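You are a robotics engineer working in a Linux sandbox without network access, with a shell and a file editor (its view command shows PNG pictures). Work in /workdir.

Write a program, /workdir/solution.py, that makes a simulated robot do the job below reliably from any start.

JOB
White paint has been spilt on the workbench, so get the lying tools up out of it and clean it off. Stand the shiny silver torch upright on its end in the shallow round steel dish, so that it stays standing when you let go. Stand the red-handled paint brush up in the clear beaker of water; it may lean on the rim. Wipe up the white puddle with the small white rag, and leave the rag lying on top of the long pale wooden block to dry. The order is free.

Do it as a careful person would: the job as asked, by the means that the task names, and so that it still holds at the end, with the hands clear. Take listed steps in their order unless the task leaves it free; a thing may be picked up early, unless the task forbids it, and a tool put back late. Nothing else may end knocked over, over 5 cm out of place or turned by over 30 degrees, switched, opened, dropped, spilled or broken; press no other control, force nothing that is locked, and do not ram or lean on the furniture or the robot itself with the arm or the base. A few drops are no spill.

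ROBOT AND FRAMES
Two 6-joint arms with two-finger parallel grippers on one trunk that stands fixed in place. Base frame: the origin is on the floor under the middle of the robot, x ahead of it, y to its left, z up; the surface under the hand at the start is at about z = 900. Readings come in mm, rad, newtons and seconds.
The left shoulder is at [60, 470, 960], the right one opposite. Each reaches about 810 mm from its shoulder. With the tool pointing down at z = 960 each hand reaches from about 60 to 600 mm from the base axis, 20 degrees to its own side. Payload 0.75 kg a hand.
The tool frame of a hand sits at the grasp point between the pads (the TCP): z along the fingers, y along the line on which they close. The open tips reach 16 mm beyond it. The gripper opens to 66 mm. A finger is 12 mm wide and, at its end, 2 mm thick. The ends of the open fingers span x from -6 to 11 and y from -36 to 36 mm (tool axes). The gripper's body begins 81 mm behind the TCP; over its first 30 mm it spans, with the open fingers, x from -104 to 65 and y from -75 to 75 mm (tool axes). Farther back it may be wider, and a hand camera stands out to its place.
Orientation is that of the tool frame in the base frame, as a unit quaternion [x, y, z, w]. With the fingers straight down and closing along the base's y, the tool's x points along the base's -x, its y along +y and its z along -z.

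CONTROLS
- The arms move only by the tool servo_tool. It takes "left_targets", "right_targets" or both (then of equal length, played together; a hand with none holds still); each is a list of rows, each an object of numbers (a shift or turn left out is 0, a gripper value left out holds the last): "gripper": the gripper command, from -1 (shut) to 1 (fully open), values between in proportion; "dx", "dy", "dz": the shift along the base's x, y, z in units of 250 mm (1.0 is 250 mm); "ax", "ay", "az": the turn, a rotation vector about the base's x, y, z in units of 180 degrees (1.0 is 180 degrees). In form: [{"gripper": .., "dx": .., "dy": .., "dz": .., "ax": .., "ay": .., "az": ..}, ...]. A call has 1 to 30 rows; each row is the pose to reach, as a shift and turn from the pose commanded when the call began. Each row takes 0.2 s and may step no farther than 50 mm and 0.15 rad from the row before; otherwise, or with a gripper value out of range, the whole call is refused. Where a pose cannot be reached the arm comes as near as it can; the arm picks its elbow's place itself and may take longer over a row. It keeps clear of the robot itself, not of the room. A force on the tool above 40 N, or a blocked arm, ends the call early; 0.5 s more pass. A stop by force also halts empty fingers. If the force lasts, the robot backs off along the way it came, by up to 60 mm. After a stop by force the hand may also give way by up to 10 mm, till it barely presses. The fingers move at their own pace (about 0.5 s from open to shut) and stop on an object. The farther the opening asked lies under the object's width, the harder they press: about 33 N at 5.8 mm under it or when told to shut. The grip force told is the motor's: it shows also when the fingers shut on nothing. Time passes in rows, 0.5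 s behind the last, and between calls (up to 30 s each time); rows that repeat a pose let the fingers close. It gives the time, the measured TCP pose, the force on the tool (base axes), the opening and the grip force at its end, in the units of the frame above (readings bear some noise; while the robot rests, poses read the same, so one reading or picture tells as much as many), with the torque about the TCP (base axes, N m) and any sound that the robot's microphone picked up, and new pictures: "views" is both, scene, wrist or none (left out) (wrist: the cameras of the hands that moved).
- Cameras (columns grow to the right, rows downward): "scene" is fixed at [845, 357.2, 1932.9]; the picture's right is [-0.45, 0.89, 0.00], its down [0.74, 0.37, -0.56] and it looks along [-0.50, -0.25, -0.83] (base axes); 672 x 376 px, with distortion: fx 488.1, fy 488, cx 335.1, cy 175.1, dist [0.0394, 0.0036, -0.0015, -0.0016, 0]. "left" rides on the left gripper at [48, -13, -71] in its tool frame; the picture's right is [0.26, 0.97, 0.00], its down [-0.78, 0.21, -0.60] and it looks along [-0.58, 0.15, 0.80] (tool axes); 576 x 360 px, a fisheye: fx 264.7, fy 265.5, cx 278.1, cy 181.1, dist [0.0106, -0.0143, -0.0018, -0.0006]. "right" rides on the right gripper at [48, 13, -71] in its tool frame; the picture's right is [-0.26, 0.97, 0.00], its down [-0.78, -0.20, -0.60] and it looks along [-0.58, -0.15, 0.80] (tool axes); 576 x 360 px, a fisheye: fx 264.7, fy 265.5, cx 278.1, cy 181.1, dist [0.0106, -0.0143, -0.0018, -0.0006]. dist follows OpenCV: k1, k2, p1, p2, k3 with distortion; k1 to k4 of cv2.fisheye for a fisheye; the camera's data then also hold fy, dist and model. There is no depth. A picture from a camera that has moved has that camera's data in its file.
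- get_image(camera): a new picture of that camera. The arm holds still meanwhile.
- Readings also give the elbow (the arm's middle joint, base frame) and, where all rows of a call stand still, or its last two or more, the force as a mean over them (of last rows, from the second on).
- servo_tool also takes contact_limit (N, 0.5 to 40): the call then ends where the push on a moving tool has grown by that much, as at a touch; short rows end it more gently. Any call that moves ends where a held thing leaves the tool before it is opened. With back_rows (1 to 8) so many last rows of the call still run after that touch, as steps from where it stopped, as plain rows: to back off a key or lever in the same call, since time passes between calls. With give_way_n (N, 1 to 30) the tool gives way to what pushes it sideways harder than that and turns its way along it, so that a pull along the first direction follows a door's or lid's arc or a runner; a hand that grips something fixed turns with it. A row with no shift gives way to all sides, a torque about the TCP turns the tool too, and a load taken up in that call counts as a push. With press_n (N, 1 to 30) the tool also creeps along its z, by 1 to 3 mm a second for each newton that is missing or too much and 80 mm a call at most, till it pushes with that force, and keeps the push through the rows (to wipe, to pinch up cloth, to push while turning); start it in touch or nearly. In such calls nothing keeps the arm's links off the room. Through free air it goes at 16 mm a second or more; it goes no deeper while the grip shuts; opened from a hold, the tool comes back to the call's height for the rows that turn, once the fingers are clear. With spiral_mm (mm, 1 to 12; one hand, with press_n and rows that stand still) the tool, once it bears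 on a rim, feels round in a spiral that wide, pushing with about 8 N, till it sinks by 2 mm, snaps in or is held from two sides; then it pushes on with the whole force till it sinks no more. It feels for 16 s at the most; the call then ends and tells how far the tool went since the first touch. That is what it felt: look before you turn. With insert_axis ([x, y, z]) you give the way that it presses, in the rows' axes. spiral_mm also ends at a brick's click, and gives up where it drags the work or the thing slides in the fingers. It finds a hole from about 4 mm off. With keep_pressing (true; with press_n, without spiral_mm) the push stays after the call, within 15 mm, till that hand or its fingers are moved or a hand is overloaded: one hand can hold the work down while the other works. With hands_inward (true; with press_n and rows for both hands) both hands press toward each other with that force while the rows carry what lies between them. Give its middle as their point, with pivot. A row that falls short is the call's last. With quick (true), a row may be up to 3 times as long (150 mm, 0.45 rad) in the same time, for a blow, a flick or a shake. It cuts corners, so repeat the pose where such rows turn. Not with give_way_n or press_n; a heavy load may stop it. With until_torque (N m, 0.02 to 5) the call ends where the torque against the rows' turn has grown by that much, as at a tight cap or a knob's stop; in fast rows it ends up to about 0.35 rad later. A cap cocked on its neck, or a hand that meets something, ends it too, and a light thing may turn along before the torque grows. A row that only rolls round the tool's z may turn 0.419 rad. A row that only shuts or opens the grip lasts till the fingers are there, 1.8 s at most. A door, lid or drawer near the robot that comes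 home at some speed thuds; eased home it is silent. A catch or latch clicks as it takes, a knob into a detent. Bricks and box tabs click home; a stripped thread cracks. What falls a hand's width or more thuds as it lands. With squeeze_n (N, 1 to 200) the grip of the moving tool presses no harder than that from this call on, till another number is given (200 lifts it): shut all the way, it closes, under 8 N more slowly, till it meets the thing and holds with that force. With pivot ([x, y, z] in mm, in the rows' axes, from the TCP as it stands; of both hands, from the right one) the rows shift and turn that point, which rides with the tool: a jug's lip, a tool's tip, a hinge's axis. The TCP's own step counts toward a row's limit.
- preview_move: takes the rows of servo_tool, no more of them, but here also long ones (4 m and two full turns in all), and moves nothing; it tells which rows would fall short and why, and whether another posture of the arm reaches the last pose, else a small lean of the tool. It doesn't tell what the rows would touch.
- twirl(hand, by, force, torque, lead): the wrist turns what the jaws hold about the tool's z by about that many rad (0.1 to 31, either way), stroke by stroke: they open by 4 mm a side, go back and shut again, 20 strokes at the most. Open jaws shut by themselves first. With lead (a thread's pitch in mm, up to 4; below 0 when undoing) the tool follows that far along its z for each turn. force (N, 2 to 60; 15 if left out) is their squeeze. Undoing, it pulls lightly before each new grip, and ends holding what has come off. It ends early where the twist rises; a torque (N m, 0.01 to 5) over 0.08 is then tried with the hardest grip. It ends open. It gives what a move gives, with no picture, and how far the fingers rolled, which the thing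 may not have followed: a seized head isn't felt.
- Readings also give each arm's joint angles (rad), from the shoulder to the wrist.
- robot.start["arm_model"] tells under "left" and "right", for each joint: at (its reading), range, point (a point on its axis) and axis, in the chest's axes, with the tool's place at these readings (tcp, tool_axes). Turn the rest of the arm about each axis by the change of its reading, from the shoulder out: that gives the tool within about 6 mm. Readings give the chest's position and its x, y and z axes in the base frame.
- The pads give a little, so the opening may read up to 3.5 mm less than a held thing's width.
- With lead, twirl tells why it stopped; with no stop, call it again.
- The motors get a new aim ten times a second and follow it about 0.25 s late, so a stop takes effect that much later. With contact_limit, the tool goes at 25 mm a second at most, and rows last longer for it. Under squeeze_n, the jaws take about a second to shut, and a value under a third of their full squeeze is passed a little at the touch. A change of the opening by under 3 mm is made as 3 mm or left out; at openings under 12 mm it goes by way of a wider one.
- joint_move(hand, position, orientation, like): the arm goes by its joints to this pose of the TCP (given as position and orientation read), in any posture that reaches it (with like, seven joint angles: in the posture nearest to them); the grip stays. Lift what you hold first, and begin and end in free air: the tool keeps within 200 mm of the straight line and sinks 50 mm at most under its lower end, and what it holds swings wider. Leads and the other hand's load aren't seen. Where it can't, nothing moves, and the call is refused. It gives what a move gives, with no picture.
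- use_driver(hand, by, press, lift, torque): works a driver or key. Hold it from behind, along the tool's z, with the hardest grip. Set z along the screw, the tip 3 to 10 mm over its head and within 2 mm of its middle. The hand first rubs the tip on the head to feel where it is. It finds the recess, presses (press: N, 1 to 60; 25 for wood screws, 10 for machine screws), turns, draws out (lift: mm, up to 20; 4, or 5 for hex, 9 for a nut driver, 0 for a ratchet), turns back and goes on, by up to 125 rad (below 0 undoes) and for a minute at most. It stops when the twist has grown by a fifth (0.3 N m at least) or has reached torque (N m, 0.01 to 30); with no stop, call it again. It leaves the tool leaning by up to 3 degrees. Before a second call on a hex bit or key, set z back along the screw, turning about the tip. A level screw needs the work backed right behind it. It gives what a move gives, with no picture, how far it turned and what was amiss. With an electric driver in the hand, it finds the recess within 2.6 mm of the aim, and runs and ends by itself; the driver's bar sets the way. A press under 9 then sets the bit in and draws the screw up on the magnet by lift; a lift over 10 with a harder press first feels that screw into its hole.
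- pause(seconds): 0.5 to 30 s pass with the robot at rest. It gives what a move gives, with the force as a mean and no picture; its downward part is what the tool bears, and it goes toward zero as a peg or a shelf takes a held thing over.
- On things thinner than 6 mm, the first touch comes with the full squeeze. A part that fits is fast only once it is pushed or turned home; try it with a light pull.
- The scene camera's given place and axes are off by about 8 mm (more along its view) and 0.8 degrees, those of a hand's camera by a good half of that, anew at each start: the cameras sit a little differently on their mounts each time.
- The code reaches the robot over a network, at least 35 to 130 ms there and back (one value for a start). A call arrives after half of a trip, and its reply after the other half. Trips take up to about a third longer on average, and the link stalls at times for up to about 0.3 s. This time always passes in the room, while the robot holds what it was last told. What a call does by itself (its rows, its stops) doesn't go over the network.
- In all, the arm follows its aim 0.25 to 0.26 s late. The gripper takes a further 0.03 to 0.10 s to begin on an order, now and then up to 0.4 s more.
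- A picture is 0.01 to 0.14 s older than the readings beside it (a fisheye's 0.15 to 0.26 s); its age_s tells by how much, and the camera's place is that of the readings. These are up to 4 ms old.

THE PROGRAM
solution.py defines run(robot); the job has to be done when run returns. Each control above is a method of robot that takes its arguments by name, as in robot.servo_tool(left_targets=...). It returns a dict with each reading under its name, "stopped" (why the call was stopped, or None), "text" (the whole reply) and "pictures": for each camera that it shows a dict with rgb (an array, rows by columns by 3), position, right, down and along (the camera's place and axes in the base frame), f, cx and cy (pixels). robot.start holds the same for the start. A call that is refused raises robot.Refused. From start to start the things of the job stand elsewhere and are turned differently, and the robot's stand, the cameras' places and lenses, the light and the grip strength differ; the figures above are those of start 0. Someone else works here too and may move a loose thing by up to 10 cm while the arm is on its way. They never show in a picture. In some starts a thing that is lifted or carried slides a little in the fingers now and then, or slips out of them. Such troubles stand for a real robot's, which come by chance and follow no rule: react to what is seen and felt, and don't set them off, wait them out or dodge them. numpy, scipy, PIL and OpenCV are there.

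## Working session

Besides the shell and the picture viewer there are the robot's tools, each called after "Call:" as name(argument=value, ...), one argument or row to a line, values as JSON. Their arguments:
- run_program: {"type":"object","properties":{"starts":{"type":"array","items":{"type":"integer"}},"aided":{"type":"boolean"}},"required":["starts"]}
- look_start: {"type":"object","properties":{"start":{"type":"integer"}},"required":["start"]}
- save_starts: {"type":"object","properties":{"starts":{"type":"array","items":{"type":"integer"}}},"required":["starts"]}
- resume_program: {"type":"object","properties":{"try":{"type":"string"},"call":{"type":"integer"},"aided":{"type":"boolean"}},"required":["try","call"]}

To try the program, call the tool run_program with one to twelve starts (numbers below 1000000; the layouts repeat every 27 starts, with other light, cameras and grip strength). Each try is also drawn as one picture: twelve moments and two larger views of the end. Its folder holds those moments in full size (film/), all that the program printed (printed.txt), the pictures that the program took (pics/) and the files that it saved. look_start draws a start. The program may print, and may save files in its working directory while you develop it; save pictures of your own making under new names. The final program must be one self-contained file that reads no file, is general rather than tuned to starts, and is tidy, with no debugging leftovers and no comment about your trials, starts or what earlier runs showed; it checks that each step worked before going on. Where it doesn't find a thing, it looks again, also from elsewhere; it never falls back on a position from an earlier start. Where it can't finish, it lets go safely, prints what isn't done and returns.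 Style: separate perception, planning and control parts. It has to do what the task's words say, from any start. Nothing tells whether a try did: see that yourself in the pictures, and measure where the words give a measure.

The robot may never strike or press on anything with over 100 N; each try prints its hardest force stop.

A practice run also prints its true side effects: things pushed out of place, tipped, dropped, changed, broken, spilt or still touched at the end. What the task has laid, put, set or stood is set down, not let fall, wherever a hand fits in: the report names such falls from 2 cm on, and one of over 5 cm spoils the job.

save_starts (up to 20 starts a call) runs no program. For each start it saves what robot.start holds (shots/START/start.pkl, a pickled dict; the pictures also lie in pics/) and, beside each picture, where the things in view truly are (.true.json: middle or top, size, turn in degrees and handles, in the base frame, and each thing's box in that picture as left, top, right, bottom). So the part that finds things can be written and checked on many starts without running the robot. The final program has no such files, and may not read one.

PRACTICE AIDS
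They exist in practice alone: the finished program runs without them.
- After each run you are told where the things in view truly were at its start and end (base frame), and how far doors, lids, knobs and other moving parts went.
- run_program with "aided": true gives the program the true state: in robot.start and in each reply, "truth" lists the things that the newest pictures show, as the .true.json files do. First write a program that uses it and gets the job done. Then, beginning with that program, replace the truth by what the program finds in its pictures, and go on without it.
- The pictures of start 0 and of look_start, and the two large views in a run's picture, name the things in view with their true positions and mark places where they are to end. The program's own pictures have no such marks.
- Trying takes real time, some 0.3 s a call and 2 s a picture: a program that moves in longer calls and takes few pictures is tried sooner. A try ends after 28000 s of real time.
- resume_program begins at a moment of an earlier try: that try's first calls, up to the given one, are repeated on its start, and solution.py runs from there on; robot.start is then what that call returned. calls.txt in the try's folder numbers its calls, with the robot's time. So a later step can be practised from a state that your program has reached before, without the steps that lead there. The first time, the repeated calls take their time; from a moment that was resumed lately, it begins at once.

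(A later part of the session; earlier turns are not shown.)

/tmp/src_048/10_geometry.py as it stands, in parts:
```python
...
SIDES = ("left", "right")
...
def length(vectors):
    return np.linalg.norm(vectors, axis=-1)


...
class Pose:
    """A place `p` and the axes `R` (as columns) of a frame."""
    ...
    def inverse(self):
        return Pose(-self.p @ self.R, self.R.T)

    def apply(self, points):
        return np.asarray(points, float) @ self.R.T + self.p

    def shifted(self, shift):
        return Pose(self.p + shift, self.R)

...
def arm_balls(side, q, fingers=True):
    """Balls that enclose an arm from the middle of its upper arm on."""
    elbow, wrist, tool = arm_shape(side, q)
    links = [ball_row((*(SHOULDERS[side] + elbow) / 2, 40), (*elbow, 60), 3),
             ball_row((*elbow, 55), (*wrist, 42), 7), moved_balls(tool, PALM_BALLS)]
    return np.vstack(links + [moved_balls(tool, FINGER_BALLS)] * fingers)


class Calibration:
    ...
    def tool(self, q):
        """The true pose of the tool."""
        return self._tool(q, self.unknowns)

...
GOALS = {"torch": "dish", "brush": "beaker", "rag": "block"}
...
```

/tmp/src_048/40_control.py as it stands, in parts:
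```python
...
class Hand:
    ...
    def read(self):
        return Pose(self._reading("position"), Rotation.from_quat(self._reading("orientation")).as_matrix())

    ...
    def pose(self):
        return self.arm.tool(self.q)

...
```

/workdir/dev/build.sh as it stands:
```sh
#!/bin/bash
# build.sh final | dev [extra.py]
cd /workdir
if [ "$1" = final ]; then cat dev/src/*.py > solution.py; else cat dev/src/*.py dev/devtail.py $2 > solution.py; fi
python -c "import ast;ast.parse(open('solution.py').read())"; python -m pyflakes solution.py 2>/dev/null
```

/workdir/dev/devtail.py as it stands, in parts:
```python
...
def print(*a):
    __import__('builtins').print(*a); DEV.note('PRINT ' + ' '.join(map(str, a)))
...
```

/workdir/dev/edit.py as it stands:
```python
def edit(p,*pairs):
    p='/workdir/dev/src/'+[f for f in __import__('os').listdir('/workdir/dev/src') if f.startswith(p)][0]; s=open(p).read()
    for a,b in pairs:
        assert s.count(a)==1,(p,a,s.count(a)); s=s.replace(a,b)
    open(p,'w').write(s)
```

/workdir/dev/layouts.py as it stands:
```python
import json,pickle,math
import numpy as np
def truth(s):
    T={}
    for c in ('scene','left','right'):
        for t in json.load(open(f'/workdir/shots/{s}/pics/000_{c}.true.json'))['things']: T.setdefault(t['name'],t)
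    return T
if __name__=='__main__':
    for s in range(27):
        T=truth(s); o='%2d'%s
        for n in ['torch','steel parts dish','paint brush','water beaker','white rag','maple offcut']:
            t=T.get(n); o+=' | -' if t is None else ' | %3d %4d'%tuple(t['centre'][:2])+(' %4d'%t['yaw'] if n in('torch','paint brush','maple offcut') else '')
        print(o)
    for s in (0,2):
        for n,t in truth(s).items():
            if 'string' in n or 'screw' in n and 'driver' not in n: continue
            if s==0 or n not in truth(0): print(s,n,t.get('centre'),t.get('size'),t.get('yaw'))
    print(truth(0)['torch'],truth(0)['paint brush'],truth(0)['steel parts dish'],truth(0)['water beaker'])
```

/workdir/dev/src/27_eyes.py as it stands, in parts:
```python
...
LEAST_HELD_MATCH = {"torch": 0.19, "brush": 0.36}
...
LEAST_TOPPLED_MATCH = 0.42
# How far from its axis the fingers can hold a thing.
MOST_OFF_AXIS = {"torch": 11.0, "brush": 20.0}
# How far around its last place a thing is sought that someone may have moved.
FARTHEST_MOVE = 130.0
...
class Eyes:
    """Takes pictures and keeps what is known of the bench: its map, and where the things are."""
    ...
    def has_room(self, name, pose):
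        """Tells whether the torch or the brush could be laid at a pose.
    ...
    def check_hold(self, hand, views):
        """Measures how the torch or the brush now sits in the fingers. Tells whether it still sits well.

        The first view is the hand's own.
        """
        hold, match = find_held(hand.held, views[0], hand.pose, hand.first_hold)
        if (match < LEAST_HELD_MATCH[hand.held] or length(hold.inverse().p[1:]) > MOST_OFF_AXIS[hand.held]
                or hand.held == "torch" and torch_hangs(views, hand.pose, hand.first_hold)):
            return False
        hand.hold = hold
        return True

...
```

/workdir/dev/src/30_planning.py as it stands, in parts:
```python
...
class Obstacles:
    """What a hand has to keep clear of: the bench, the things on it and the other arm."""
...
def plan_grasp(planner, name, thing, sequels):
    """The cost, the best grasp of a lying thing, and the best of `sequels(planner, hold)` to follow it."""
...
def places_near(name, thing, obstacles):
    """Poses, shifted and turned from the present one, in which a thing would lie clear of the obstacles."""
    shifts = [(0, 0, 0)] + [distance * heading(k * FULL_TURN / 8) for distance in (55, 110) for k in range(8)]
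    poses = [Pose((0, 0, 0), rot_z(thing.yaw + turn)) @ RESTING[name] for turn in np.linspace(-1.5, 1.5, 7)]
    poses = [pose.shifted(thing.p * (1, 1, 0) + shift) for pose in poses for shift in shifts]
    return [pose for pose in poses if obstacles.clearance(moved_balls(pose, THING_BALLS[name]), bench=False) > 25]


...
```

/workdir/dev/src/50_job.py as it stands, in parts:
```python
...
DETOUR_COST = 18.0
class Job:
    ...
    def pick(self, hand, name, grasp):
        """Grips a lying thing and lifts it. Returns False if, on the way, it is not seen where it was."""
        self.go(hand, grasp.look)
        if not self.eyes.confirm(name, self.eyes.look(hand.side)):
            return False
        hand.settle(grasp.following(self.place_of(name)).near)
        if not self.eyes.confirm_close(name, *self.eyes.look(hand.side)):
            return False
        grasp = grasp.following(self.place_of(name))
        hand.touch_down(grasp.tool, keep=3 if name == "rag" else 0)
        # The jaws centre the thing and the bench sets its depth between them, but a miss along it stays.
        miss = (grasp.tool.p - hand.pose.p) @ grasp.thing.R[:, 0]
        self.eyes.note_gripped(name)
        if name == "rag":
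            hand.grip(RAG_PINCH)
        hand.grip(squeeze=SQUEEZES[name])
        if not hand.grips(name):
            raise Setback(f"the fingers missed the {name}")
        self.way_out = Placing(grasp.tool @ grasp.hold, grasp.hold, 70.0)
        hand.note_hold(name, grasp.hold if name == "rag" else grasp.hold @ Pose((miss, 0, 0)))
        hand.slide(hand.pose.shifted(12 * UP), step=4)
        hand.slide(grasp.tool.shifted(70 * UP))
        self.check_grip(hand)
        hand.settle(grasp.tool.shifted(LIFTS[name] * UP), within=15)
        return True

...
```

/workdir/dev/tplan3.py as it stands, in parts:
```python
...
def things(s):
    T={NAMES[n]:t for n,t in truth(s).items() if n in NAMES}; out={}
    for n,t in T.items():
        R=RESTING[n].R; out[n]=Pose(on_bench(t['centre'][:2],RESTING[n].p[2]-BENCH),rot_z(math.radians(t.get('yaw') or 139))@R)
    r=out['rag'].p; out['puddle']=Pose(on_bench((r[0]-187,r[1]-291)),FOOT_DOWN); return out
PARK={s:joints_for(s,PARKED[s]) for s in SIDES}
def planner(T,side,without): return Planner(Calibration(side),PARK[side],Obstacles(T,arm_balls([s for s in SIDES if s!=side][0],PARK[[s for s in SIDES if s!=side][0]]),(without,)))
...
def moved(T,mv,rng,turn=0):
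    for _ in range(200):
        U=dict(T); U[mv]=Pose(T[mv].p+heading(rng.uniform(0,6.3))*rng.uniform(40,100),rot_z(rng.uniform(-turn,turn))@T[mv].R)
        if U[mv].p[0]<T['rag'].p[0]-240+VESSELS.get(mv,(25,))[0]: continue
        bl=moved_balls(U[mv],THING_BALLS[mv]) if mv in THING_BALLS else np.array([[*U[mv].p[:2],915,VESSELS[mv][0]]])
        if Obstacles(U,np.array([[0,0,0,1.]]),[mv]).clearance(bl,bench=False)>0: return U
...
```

```bash
cd /workdir; cat > /tmp/e4.py <<'E'
exec(open('/workdir/dev/edit.py').read())
edit('50',
('''        # The jaws centre the thing and the bench sets its depth between them, but a miss along it stays.
        miss = (grasp.tool.p - hand.pose.p) @ grasp.thing.R[:, 0]
''','''        # The jaws will centre the thing between them, but a miss in the other directions stays.
        miss = hand.pose.inverse().apply(grasp.tool.p) * (1, 0, 1)
'''),
('grasp.hold @ Pose((miss, 0, 0)))','grasp.hold.shifted(miss))'))
edit('27',
('''# How far from its axis the fingers can hold a thing.
MOST_OFF_AXIS = {"torch": 11.0, "brush": 20.0}
''','''# How far a thing can shift crosswise in the fingers and still be held safely.
MOST_CROSS_SHIFT = 12.0
'''),
('''        if (match < LEAST_HELD_MATCH[hand.held] or length(hold.inverse().p[1:]) > MOST_OFF_AXIS[hand.held]
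''','''        shift = hold.inverse().p - hand.first_hold.inverse().p
        if (match < LEAST_HELD_MATCH[hand.held] or length(shift[1:]) > MOST_CROSS_SHIFT
'''))
E
python /tmp/e4.py; cd dev; (python tplan3.py torch & python tplan3.py brush; wait) 2>&1 | cut -c1-900
```

```text
brush 0:r1 1:r1 2:r1 3:r1 4:r2 5:r2 6:r1 7:r1 8:r5 9:r1 10:r2 11:r2 12:r5 13:r8 14:r1 15:r1 16:r4 17:r2 18:r2 19:r1 20:r9 21:r2 22:r3 23:r1 24:r1 25:r2 26:r3 5s
  moved brush inf 2 >10 5 of 81 16:[ 603 -283]-61>[ 536 -124] cinf; 8:[ 435 -176]-162>[495 -81] cinf
  moved beaker inf 3 >10 6 of 81 0:[ 343 -238]171>[ 431 -186] cinf; 20:[ 471 -291]-159>[ 490 -196] cinf; 0:[ 343 -238]171>[ 427 -172] cinf
torch 0:l1 1:l27 2:l2 3:l2 4:l1 5:l1 6:l1 7:l1 8:l11 9:l2 10:l2 11:l13 12:l12 13:l1 14:l2 15:l1 16:l10 17:l2 18:l1 19:l3 20:l4 21:l1 22:l1 23:l4 24:l5 25:l1 26:l7 10s
  moved torch inf 7 >10 18 of 81 1:[477  97]85>[609  85] cinf; 16:[499 183]147>[634  44] cinf; 18:[486  52]-101>[598  99] cinf; 1:[422  63]98>[609  85] cinf; 10:[408 109]-152>[490  30] cinf; 11:[494 157]129>[670  91] cinf; 12:[399  73]74>[540  80] c28; 16:[496 287]138>[634  44] c28; 11:[476 149]132>[670  91] cinf; 12:[424  70]69>[540  80] c33
  moved dish inf 2 >10 15 of 81 1:[395 132]108>[661 127] c27; 16:[434 257]127>[694  -5] cinf; 1:[395 132]108>[687 120] c27; 11:[402 181]118>[762  75] cinf; 16:[434 257]127>[649 -44] c29; 1:[395 132]108>[575 126] c27
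```

```bash
cd /workdir/dev; cat > tplan4.py <<'E'
exec(open('/workdir/dev/tplan3.py').read().split("if __name__")[0])
from multiprocessing import Pool
name,turn=sys.argv[1],float(sys.argv[2])
def best(T,thing,seq): return min([(*plan_grasp(planner(T,s,name),name,thing,seq),s) for s in SIDES],key=cost_of)
def one(k):
    rng=np.random.default_rng(k); T=things(k%27); U=moved(T,name,rng,turn); edge=T['rag'].p[0]-240
    seq=partial(standing_options,name,U[GOALS[name]]); d=best(U,U[name],seq)[0]
    if d<DETOUR_COST: return k,d,None,U[name]
    e=Eyes(None,{}); e.first_seen=T; e.things=U
    e.map=type('M',(),{'bare':lambda s,p:(p[:,0]>edge+15)&(p[:,0]<edge+400)&(np.abs(p[:,1])<520)&(length(p[:,:2]-T['rag'].p[:2])>40)&(length(p[:,:2]-T['puddle'].p[:2])>35)})()
    others=Obstacles(U,arm_balls('left',PARK['left']),(name,))
    places=[(best(U,p,seq)[0],p) for p in places_near(name,U[name],others) if e.has_room(name,p)]
    return k,d,(best(U,U[name],partial(moving_options,places))[0] if places else math.inf,len(places)),U[name]
cv2.setNumThreads(1)
with Pool(2) as p: R=p.map(one,range(int(sys.argv[3])),1)
print('direct',sum(r[2] is None for r in R),'of',len(R))
for k,d,m,P in R:
    if m: print(' %d:%s y%.0f direct %.0f detour %.0f n%d'%(k%27,P.p[:2].astype(int),math.degrees(P.yaw),d,*m),'<<<' if min(d,m[0]+18)>45 else '')
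E
time timeout 560 python tplan4.py torch 3.14 54
```

```text
direct 44 of 54
 1:[450 114] y80 direct inf detour 5 n25 
 8:[418 139] y114 direct 34 detour 4 n32 
 9:[417  96] y93 direct 29 detour 7 n6 
 11:[450 231] y155 direct 26 detour 8 n29 
 14:[419 125] y112 direct 42 detour 4 n43 
 22:[444  93] y120 direct inf detour 5 n9 
 25:[407 170] y154 direct 18 detour 4 n18 
 0:[317  42] y150 direct 42 detour 5 n9 
 1:[451  58] y-156 direct inf detour 11 n30 
 11:[438 121] y96 direct inf detour 7 n26 
real	0m58.605s
user	1m55.367s
sys	0m0.072s
```

```bash
cd /workdir/dev; timeout 560 python tplan4.py brush 3.14 54; cd ..; dev/build.sh dev
```

```text
direct 54 of 54
```

Call:
run_program(
  starts=[77,78,79,80,81,82],
)

```text
start 77: the program ran to its end; ended at 865 s after 376 calls; force stops 0; side effects: none; picture: runs/051_start77/film.png
truly, at the start (base frame, mm): torch middle [319.0, 249.0, 922.0], turned 155.0 degrees; steel parts dish middle [577.0, 94.0, 921.0], turned 19.0 degrees; paint brush middle [335.0, -325.0, 908.0], turned -2.0 degrees; water beaker middle [460.0, -70.0, 960.0], turned -90.0 degrees; white rag middle [495.0, 241.0, 903.0], its own corners [[442.0, 257.0, 903.0], [514.0, 193.0, 903.0], [547.0, 223.0, 903.0], [475.0, 287.0, 903.0]], 100% lying open; maple offcut middle [362.0, 436.0, 910.0], turned -26.0 degrees; old bridge plate middle [500.0, 500.0, 906.0], turned -90.0 degrees; sanding block middle [528.0, -539.0, 910.0], turned -42.0 degrees; dull control plate middle [590.0, 480.0, 901.0], turned -95.0 degrees; inner neck holder bar middle [159.0, -807.0, 1020.0], turned to -0.0 degrees (shut 0.0, open 110.0); guitar neck middle [104.0, -771.0, 992.0], turned -21.0 degrees; black meter plug middle [597.0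, -670.0, 967.0], turned -86.0 degrees; red meter plug middle [606.0, -688.0, 967.0], turned -86.0 degrees; high E guitar string middle [224.0, -824.0, 944.0]; B guitar string middle [200.0, -821.0, 941.0]; G guitar string middle [182.0, -815.0, 933.0]
truly, at the end (base frame, mm): torch middle [570.0, 95.0, 996.0], turned 2.0 degrees; steel parts dish middle [577.0, 94.0, 921.0], turned 19.0 degrees; paint brush middle [474.0, -47.0, 1002.0], turned -123.0 degrees; water beaker middle [460.0, -70.0, 960.0], turned -90.0 degrees; white rag middle [354.0, 437.0, 925.0], its own corners [[305.0, 439.0, 923.0], [375.0, 401.0, 923.0], [400.0, 432.0, 923.0], [331.0, 474.0, 923.0]], 78% lying open; maple offcut middle [362.0, 436.0, 910.0], turned -26.0 degrees; old bridge plate middle [500.0, 500.0, 906.0], turned -90.0 degrees; sanding block middle [528.0, -539.0, 910.0], turned -42.0 degrees; inner neck holder bar middle [159.0, -807.0, 1020.0], turned to -0.0 degrees (shut 0.0, open 110.0); guitar neck middle [104.0, -771.0, 992.0], turned -21.0 degrees; dull control plate middle [590.0, 480.0, 901.0], turned -95.0 degrees; black meter plug middle [597.0, -670.0, 967.0], turned -86.0 degrees; high E guitar string middle [224.0, -824.0, 944.0]; B guitar string middle [200.0, -821.0, 941.0]
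truly, parts that move: inner neck holder bar turns from 0 (shut) to 110 (open) degrees: -0 at the start, -0 to -0 on the way, -0 at the end; buffing wheel turns from 0 (shut) to 360 (open) degrees: 0 at the start, 0 to 0 on the way, 0 at the end; buffer power key slides from 0 (shut) to 2 (open) mm: -0 at the start, -0 to -0 on the way, -0 at the end; cleaner start key slides from 0 (shut) to 2 (open) mm: -0 at the start, -0 to -0 on the way, -0 at the end; cleaner lid turns from 0 (shut) to 105 (open) degrees: -0 at the start, -0 to -0 on the way, -0 at the end; kitchen scale tare button slides from 0 (shut) to 2 (open) mm: -0 at the start, -0 to -0 on the way, -0 at the end; multimeter dial turns from 0 (shut) to 180 (open) degrees: 0 at the start, 0 to 0 on the way, 0 at the end
The rag took no more paint: 6% of the puddle's area is left.

start 78: the program ran to its end; ended at 890 s after 375 calls; force stops 0; side effects: none; picture: runs/051_start78/film.png
truly, at the start (base frame, mm): torch middle [338.0, 192.0, 922.0], turned 160.0 degrees; steel parts dish middle [568.0, 112.0, 921.0], turned 91.0 degrees; paint brush middle [445.0, -305.0, 908.0], turned 72.0 degrees; water beaker middle [438.0, -54.0, 960.0], turned 74.0 degrees; white rag middle [495.0, 241.0, 903.0], its own corners [[442.0, 257.0, 903.0], [514.0, 193.0, 903.0], [547.0, 223.0, 903.0], [475.0, 287.0, 903.0]], 100% lying open; maple offcut middle [397.0, 492.0, 910.0], turned -119.0 degrees; sanding block middle [528.0, -539.0, 910.0], turned -42.0 degrees; guitar neck middle [104.0, -771.0, 992.0], turned -21.0 degrees; black meter plug middle [597.0, -670.0, 967.0], turned -86.0 degrees; red meter plug middle [606.0, -688.0, 967.0], turned -86.0 degrees; high E guitar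 string middle [224.0, -824.0, 944.0]; B guitar string middle [200.0, -821.0, 941.0]; G guitar string middle [182.0, -815.0, 933.0]; spare knob middle [654.0, -524.0, 912.0], turned -50.0 degrees; D guitar string middle [177.0, -820.0, 930.0]; blue parts bin middle [668.0, -533.0, 926.0], turned -86.0 degrees
truly, at the end (base frame, mm): torch middle [562.0, 111.0, 996.0], turned 11.0 degrees; steel parts dish middle [568.0, 112.0, 921.0], turned 91.0 degrees; paint brush middle [461.0, -41.0, 1002.0], turned -148.0 degrees; water beaker middle [438.0, -54.0, 960.0], turned 74.0 degrees; white rag middle [395.0, 483.0, 924.0], its own corners [[393.0, 436.0, 923.0], [434.0, 502.0, 923.0], [401.0, 529.0, 923.0], [357.0, 459.0, 923.0]], 92% lying open; maple offcut middle [397.0, 492.0, 910.0], turned -119.0 degrees; old bridge plate middle [500.0, 500.0, 906.0], turned -90.0 degrees; sanding block middle [528.0, -539.0, 910.0], turned -42.0 degrees; inner neck holder bar middle [159.0, -807.0, 1020.0], turned to -0.0 degrees (shut 0.0, open 110.0); guitar neck middle [104.0, -771.0, 992.0], turned -21.0 degrees; high E guitar string middle [224.0, -824.0, 944.0]; dull control plate middle [590.0, 480.0, 901.0], turned -95.0 degrees; B guitar string middle [200.0, -821.0, 941.0]; black meter plug middle [597.0, -670.0, 967.0], turned -86.0 degrees; G guitar string middle [182.0, -815.0, 933.0]
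truly, parts that move: buffing wheel turns from 0 (shut) to 360 (open) degrees: 0 at the start, 0 to 0 on the way, 0 at the end; buffer power key slides from 0 (shut) to 2 (open) mm: -0 at the start, -0 to -0 on the way, -0 at the end; cleaner lid turns from 0 (shut) to 105 (open) degrees: -0 at the start, -0 to -0 on the way, -0 at the end; sixth tuning peg turns from 0 (shut) to 360 (open) degrees: 0 at the start, 0 to 0 on the way, 0 at the end; kitchen scale tare button slides from 0 (shut) to 2 (open) mm: -0 at the start, -0 to -0 on the way, -0 at the end; peg winder handle turns from 0 (shut) to 360 (open) degrees: 0 at the start, 0 to 0 on the way, 0 at the end; multimeter dial turns from 0 (shut) to 180 (open) degrees: 0 at the start, 0 to 0 on the way, 0 at the end; inner neck holder bar turns from 0 (shut) to 110 (open) degrees: -0 at the start, -0 to -0 on the way, -0 at the end
The rag took no more paint: 9% of the puddle's area is left.

start 79: the program ran to its end; ended at 853 s after 358 calls; force stops 0; side effects: none; picture: runs/051_start79/film.png
truly, at the start (base frame, mm): torch middle [386.0, 137.0, 922.0], turned -104.0 degrees; steel parts dish middle [540.0, 80.0, 921.0], turned -90.0 degrees; paint brush middle [409.0, -293.0, 908.0], turned 108.0 degrees; water beaker middle [518.0, -88.0, 960.0], turned 171.0 degrees; white rag middle [545.0, 241.0, 903.0], its own corners [[492.0, 257.0, 903.0], [564.0, 193.0, 903.0], [597.0, 223.0, 903.0], [525.0, 287.0, 903.0]], 100% lying open; maple offcut middle [323.0, 502.0, 910.0], turned 90.0 degrees; guitar neck middle [154.0, -771.0, 992.0], turned -21.0 degrees; inner neck holder bar middle [209.0, -807.0, 1020.0], turned to -0.0 degrees (shut 0.0, open 110.0); sanding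 block middle [578.0, -539.0, 910.0], turned -42.0 degrees; sixth tuning peg middle [-14.0, -662.0, 975.0], turned to 0.0 degrees (shut 0.0, open 360.0); high E guitar string middle [274.0, -824.0, 944.0]; B guitar string middle [250.0, -821.0, 941.0]; outer neck holder bar middle [45.0, -746.0, 980.0], turned to 0.6 degrees (shut 0.0, open 110.0); G guitar string middle [232.0, -815.0, 933.0]; D guitar string middle [227.0, -820.0, 930.0]; A guitar string middle [232.0, -833.0, 932.0]
truly, at the end (base frame, mm): torch middle [537.0, 79.0, 996.0], turned 1.0 degrees; steel parts dish middle [540.0, 80.0, 921.0], turned -90.0 degrees; paint brush middle [544.0, -79.0, 1002.0], turned -162.0 degrees; water beaker middle [519.0, -88.0, 960.0], turned 170.0 degrees; white rag middle [331.0, 487.0, 928.0], its own corners [[329.0, 443.0, 923.0], [348.0, 521.0, 923.0], [328.0, 532.0, 923.0], [315.0, 447.0, 923.0]], 62% lying open; maple offcut middle [323.0, 502.0, 910.0], turned 90.0 degrees; guitar neck middle [154.0, -771.0, 992.0], turned -21.0 degrees; inner neck holder bar middle [209.0, -807.0, 1020.0], turned to -0.0 degrees (shut 0.0, open 110.0); old bridge plate middle [550.0, 500.0, 906.0], turned -90.0 degrees; sixth tuning peg middle [-14.0, -662.0, 975.0], turned to 0.0 degrees (shut 0.0, open 360.0); outer neck holder bar middle [45.0, -746.0, 980.0], turned to 0.6 degrees (shut 0.0, open 110.0); sanding block middle [578.0, -539.0, 910.0], turned -42.0 degrees; high E guitar string middle [274.0, -824.0, 944.0]; B guitar string middle [250.0, -821.0, 941.0]; G guitar string middle [232.0, -815.0, 933.0]; fifth tuning peg middle [-49.0, -651.0, 966.0], turned to 0.0 degrees (shut 0.0, open 360.0)
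truly, parts that move: inner neck holder bar turns from 0 (shut) to 110 (open) degrees: -0 at the start, -0 to -0 on the way, -0 at the end; sixth tuning peg turns from 0 (shut) to 360 (open) degrees: 0 at the start, 0 to 0 on the way, 0 at the end; outer neck holder bar turns from 0 (shut) to 110 (open) degrees: 0.6 at the start, 0.6 to 0.6 on the way, 0.6 at the end; fifth tuning peg turns from 0 (shut) to 360 (open) degrees: 0 at the start, 0 to 0 on the way, 0 at the end; cleaner start key slides from 0 (shut) to 2 (open) mm: -0 at the start, -0 to -0 on the way, -0 at the end; cleaner lid turns from 0 (shut) to 105 (open) degrees: -0 at the start, -0 to -0 on the way, -0 at the end; buffing wheel turns from 0 (shut) to 360 (open) degrees: 0 at the start, 0 to 0 on the way, 0 at the end; kitchen scale tare button slides from 0 (shut) to 2 (open) mm: -0 at the start, -0 to -0 on the way, -0 at the end
The rag took no more paint: 17% of the puddle's area is left.

start 80: the program ran to its end; ended at 794 s after 368 calls; force stops 0; side effects: none; picture: runs/051_start80/film.png
truly, at the start (base frame, mm): torch middle [354.0, 159.0, 922.0], turned 107.0 degrees; steel parts dish middle [556.0, 53.0, 921.0], turned 176.0 degrees; paint brush middle [460.0, -375.0, 908.0], turned -152.0 degrees; water beaker middle [388.0, -209.0, 960.0], turned -86.0 degrees; white rag middle [495.0, 191.0, 903.0], its own corners [[442.0, 207.0, 903.0], [514.0, 143.0, 903.0], [547.0, 173.0, 903.0], [475.0, 237.0, 903.0]], 100% lying open; maple offcut middle [392.0, 454.0, 910.0], turned 87.0 degrees; old bridge plate middle [500.0, 450.0, 906.0], turned -90.0 degrees; sanding block middle [528.0, -589.0, 910.0], turned -42.0 degrees; dull control plate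 middle [590.0, 430.0, 901.0], turned -95.0 degrees; spare knob middle [622.0, -564.0, 912.0], turned -90.0 degrees; black meter plug middle [597.0, -720.0, 967.0], turned -86.0 degrees; guitar neck middle [104.0, -821.0, 992.0], turned -21.0 degrees; spare knob middle [654.0, -574.0, 912.0], turned -50.0 degrees; red meter plug middle [606.0, -738.0, 967.0], turned -86.0 degrees
truly, at the end (base frame, mm): torch middle [556.0, 57.0, 996.0], turned -63.0 degrees; steel parts dish middle [556.0, 53.0, 921.0], turned 176.0 degrees; paint brush middle [407.0, -191.0, 1002.0], turned -136.0 degrees; water beaker middle [388.0, -209.0, 960.0], turned -86.0 degrees; white rag middle [391.0, 463.0, 926.0], its own corners [[364.0, 490.0, 923.0], [364.0, 435.0, 923.0], [402.0, 417.0, 923.0], [405.0, 487.0, 922.0]], 78% lying open; maple offcut middle [392.0, 454.0, 910.0], turned 87.0 degrees; old bridge plate middle [500.0, 450.0, 906.0], turned -90.0 degrees; sanding block middle [528.0, -589.0, 910.0], turned -42.0 degrees; guitar neck middle [104.0, -821.0, 992.0], turned -21.0 degrees; dull control plate middle [590.0, 430.0, 901.0], turned -95.0 degrees; inner neck holder bar middle [159.0, -857.0, 1020.0], turned to -0.0 degrees (shut 0.0, open 110.0)
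truly, parts that move: cleaner start key slides from 0 (shut) to 2 (open) mm: -0 at the start, -0 to -0 on the way, -0 at the end; cleaner lid turns from 0 (shut) to 105 (open) degrees: -0 at the start, -0 to -0 on the way, -0 at the end; buffing wheel turns from 0 (shut) to 360 (open) degrees: 0 at the start, 0 to 0 on the way, 0 at the end; kitchen scale tare button slides from 0 (shut) to 2 (open) mm: -0 at the start, -0 to -0 on the way, -0 at the end; inner neck holder bar turns from 0 (shut) to 110 (open) degrees: -0 at the start, -0 to -0 on the way, -0 at the end; buffer power key slides from 0 (shut) to 2 (open) mm: -0 at the start, -0 to -0 on the way, -0 at the end; peg winder handle turns from 0 (shut) to 360 (open) degrees: 0 at the start, 0 to 0 on the way, 0 at the end
The rag took no more paint: 20% of the puddle's area is left.

start 81: the program ran to its end; ended at 856 s after 388 calls; force stops 0; side effects: none; picture: runs/051_start81/film.png
truly, at the start (base frame, mm): torch middle [336.0, 98.0, 922.0], turned -74.0 degrees; steel parts dish middle [525.0, 92.0, 921.0], turned -100.0 degrees; paint brush middle [343.0, -238.0, 908.0], turned 171.0 degrees; water beaker middle [453.0, -102.0, 960.0], turned 68.0 degrees; white rag middle [495.0, 241.0, 903.0], its own corners [[442.0, 257.0, 903.0], [514.0, 193.0, 903.0], [547.0, 223.0, 903.0], [475.0, 287.0, 903.0]], 100% lying open; maple offcut middle [374.0, 509.0, 910.0], turned -11.0 degrees; sanding block middle [528.0, -539.0, 910.0], turned -42.0 degrees; inner neck holder bar middle [159.0, -807.0, 1020.0], turned to -0.0 degrees (shut 0.0, open 110.0); guitar neck middle [104.0, -771.0, 992.0], turned -21.0 degrees; black meter plug middle [597.0, -670.0, 967.0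], turned -86.0 degrees; red meter plug middle [606.0, -688.0, 967.0], turned -86.0 degrees; high E guitar string middle [224.0, -824.0, 944.0]; B guitar string middle [200.0, -821.0, 941.0]; G guitar string middle [182.0, -815.0, 933.0]; D guitar string middle [177.0, -820.0, 930.0]; spare knob middle [654.0, -524.0, 912.0], turned -50.0 degrees
truly, at the end (base frame, mm): torch middle [520.0, 93.0, 996.0], turned 2.0 degrees; steel parts dish middle [525.0, 92.0, 921.0], turned -100.0 degrees; paint brush middle [477.0, -90.0, 1002.0], turned -153.0 degrees; water beaker middle [453.0, -102.0, 960.0], turned 68.0 degrees; white rag middle [363.0, 512.0, 924.0], its own corners [[315.0, 504.0, 923.0], [392.0, 477.0, 923.0], [413.0, 514.0, 923.0], [331.0, 544.0, 923.0]], 100% lying open; maple offcut middle [374.0, 509.0, 910.0], turned -11.0 degrees; old bridge plate middle [500.0, 500.0, 906.0], turned -90.0 degrees; sanding block middle [528.0, -539.0, 910.0], turned -42.0 degrees; inner neck holder bar middle [159.0, -807.0, 1020.0], turned to -0.0 degrees (shut 0.0, open 110.0); guitar neck middle [104.0, -771.0, 992.0], turned -21.0 degrees; dull control plate middle [590.0, 480.0, 901.0], turned -95.0 degrees; high E guitar string middle [224.0, -824.0, 944.0]; black meter plug middle [597.0, -670.0, 967.0], turned -86.0 degrees; B guitar string middle [200.0, -821.0, 941.0]; G guitar string middle [182.0, -815.0, 933.0]
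truly, parts that move: inner neck holder bar turns from 0 (shut) to 110 (open) degrees: -0 at the start, -0 to -0 on the way, -0 at the end; cleaner start key slides from 0 (shut) to 2 (open) mm: -0 at the start, -0 to -0 on the way, -0 at the end; cleaner lid turns from 0 (shut) to 105 (open) degrees: -0 at the start, -0 to -0 on the way, -0 at the end; buffing wheel turns from 0 (shut) to 360 (open) degrees: 0 at the start, 0 to 0 on the way, 0 at the end; kitchen scale tare button slides from 0 (shut) to 2 (open) mm: -0 at the start, -0 to -0 on the way, -0 at the end; buffer power key slides from 0 (shut) to 2 (open) mm: -0 at the start, -0 to -0 on the way, -0 at the end; multimeter dial turns from 0 (shut) to 180 (open) degrees: 0 at the start, 0 to 0 on the way, 0 at the end; red tool case lid turns from 0 (shut) to 115 (open) degrees: -0 at the start, -0 to -0 on the way, -0 at the end
The rag took no more paint: 15% of the puddle's area is left.

start 82: the program ran to its end; ended at 686 s after 334 calls; force stops 0; side effects: none; picture: runs/051_start82/film.png
truly, at the start (base frame, mm): torch middle [395.0, 132.0, 922.0], turned 108.0 degrees; steel parts dish middle [609.0, 85.0, 921.0], turned 1.0 degrees; paint brush middle [381.0, -341.0, 908.0], turned 66.0 degrees; water beaker middle [473.0, -156.0, 960.0], turned 17.0 degrees; white rag middle [545.0, 241.0, 903.0], its own corners [[492.0, 257.0, 903.0], [564.0, 193.0, 903.0], [597.0, 223.0, 903.0], [525.0, 287.0, 903.0]], 100% lying open; maple offcut middle [384.0, 408.0, 910.0], turned 1.0 degrees; guitar neck middle [154.0, -771.0, 992.0], turned -21.0 degrees; inner neck holder bar middle [209.0, -807.0, 1020.0], turned to -0.0 degrees (shut 0.0, open 110.0); sanding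 block middle [578.0, -539.0, 910.0], turned -42.0 degrees; sixth tuning peg middle [-14.0, -662.0, 975.0], turned to 0.0 degrees (shut 0.0, open 360.0); high E guitar string middle [274.0, -824.0, 944.0]; B guitar string middle [250.0, -821.0, 941.0]; G guitar string middle [232.0, -815.0, 933.0]; D guitar string middle [227.0, -820.0, 930.0]; A guitar string middle [232.0, -833.0, 932.0]; low E guitar string middle [242.0, -842.0, 934.0]
truly, at the end (base frame, mm): torch middle [603.0, 87.0, 996.0], turned -39.0 degrees; steel parts dish middle [609.0, 85.0, 921.0], turned 1.0 degrees; paint brush middle [498.0, -149.0, 1002.0], turned -165.0 degrees; water beaker middle [473.0, -156.0, 960.0], turned 17.0 degrees; white rag middle [373.0, 405.0, 924.0], its own corners [[329.0, 383.0, 923.0], [412.0, 382.0, 923.0], [419.0, 420.0, 923.0], [331.0, 427.0, 923.0]], 90% lying open; maple offcut middle [384.0, 408.0, 910.0], turned 1.0 degrees; guitar neck middle [154.0, -771.0, 992.0], turned -21.0 degrees; inner neck holder bar middle [209.0, -807.0, 1020.0], turned to -0.0 degrees (shut 0.0, open 110.0); old bridge plate middle [550.0, 500.0, 906.0], turned -90.0 degrees; sixth tuning peg middle [-14.0, -662.0, 975.0], turned to 0.0 degrees (shut 0.0, open 360.0); sanding block middle [578.0, -539.0, 910.0], turned -42.0 degrees; outer neck holder bar middle [45.0, -746.0, 980.0], turned to 0.6 degrees (shut 0.0, open 110.0); high E guitar string middle [274.0, -824.0, 944.0]; B guitar string middle [250.0, -821.0, 941.0]; G guitar string middle [232.0, -815.0, 933.0]; D guitar string middle [227.0, -820.0, 930.0]
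truly, parts that move: inner neck holder bar turns from 0 (shut) to 110 (open) degrees: -0 at the start, -0 to -0 on the way, -0 at the end; sixth tuning peg turns from 0 (shut) to 360 (open) degrees: 0 at the start, 0 to 0 on the way, 0 at the end; fifth tuning peg turns from 0 (shut) to 360 (open) degrees: 0 at the start, 0 to 0 on the way, 0 at the end; outer neck holder bar turns from 0 (shut) to 110 (open) degrees: 0.6 at the start, 0.6 to 0.6 on the way, 0.6 at the end; cleaner start key slides from 0 (shut) to 2 (open) mm: -0 at the start, -0 to -0 on the way, -0 at the end; cleaner lid turns from 0 (shut) to 105 (open) degrees: -0 at the start, -0 to -0 on the way, -0 at the end; buffing wheel turns from 0 (shut) to 360 (open) degrees: 0 at the start, 0 to 0 on the way, 0 at the end; buffer power key slides from 0 (shut) to 2 (open) mm: -0 at the start, -0 to -0 on the way, -0 at the end
The rag took no more paint: 10% of the puddle's area is left.
```

```bash
cd /workdir; cat dev/paintend.py; python dev/paintend.py 051; for s in 77 78 79 80 81 82; do grep -h " paint " runs/051_start$s/notes.txt | awk '{printf "%s ", $4}'; echo; done
```

```text
exec(open('/workdir/dev/lib.py').read())
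# paintend.py NNN : first, some middle and last paint look of each run, seen by the watching hand
ims=[]; N=8
for run in [r for a in sys.argv[1:] for r in sorted(glob.glob('/workdir/runs/%s*'%a),key=lambda r:int(r.split('start')[1]))]:
    S=shots(run); ks=[k for k,s in enumerate(S) if 'paint ' in s.notes]
    if not ks: continue
    pick=(ks[:6]+[ks[len(ks)*2//3],ks[-1]])
    for k in (pick+[ks[-1]]*N)[:N]:
        s=S[k]; o=S[k-1]; c=np.array(s.ex['things']['puddle'][0]); v=mkview(o); g=Grid.around(c,90,1.0)
        im=bgr(v.sample([v.colour*50*(0.5+0.5*v.free[...,None])],g.at_height(BENCH))[0]); cv2.putText(im,run.split('start')[1]+': '+' '.join(s.notes[s.notes.index('paint'):].split()[1:2])+' t%d'%s.t,(2,12),0,.42,(0,255,255)); ims.append(im)
save(ims,N)
4347 2801 1240 970 706 614 502 490 367 369 324 317 227 225 272 252 
4300 2992 1724 1186 986 884 626 576 540 479 454 416 268 371 356 371 
4259 3015 2264 1532 1208 965 936 862 799 767 734 724 680 749 691 704 
4522 3760 2981 2596 1334 1080 1046 1055 972 853 943 794 878 934 889 
4376 3490 2968 1584 1136 979 819 749 706 684 569 524 576 608 666 
4156 2689 1177 608 466 342 315 371 418 434 
```

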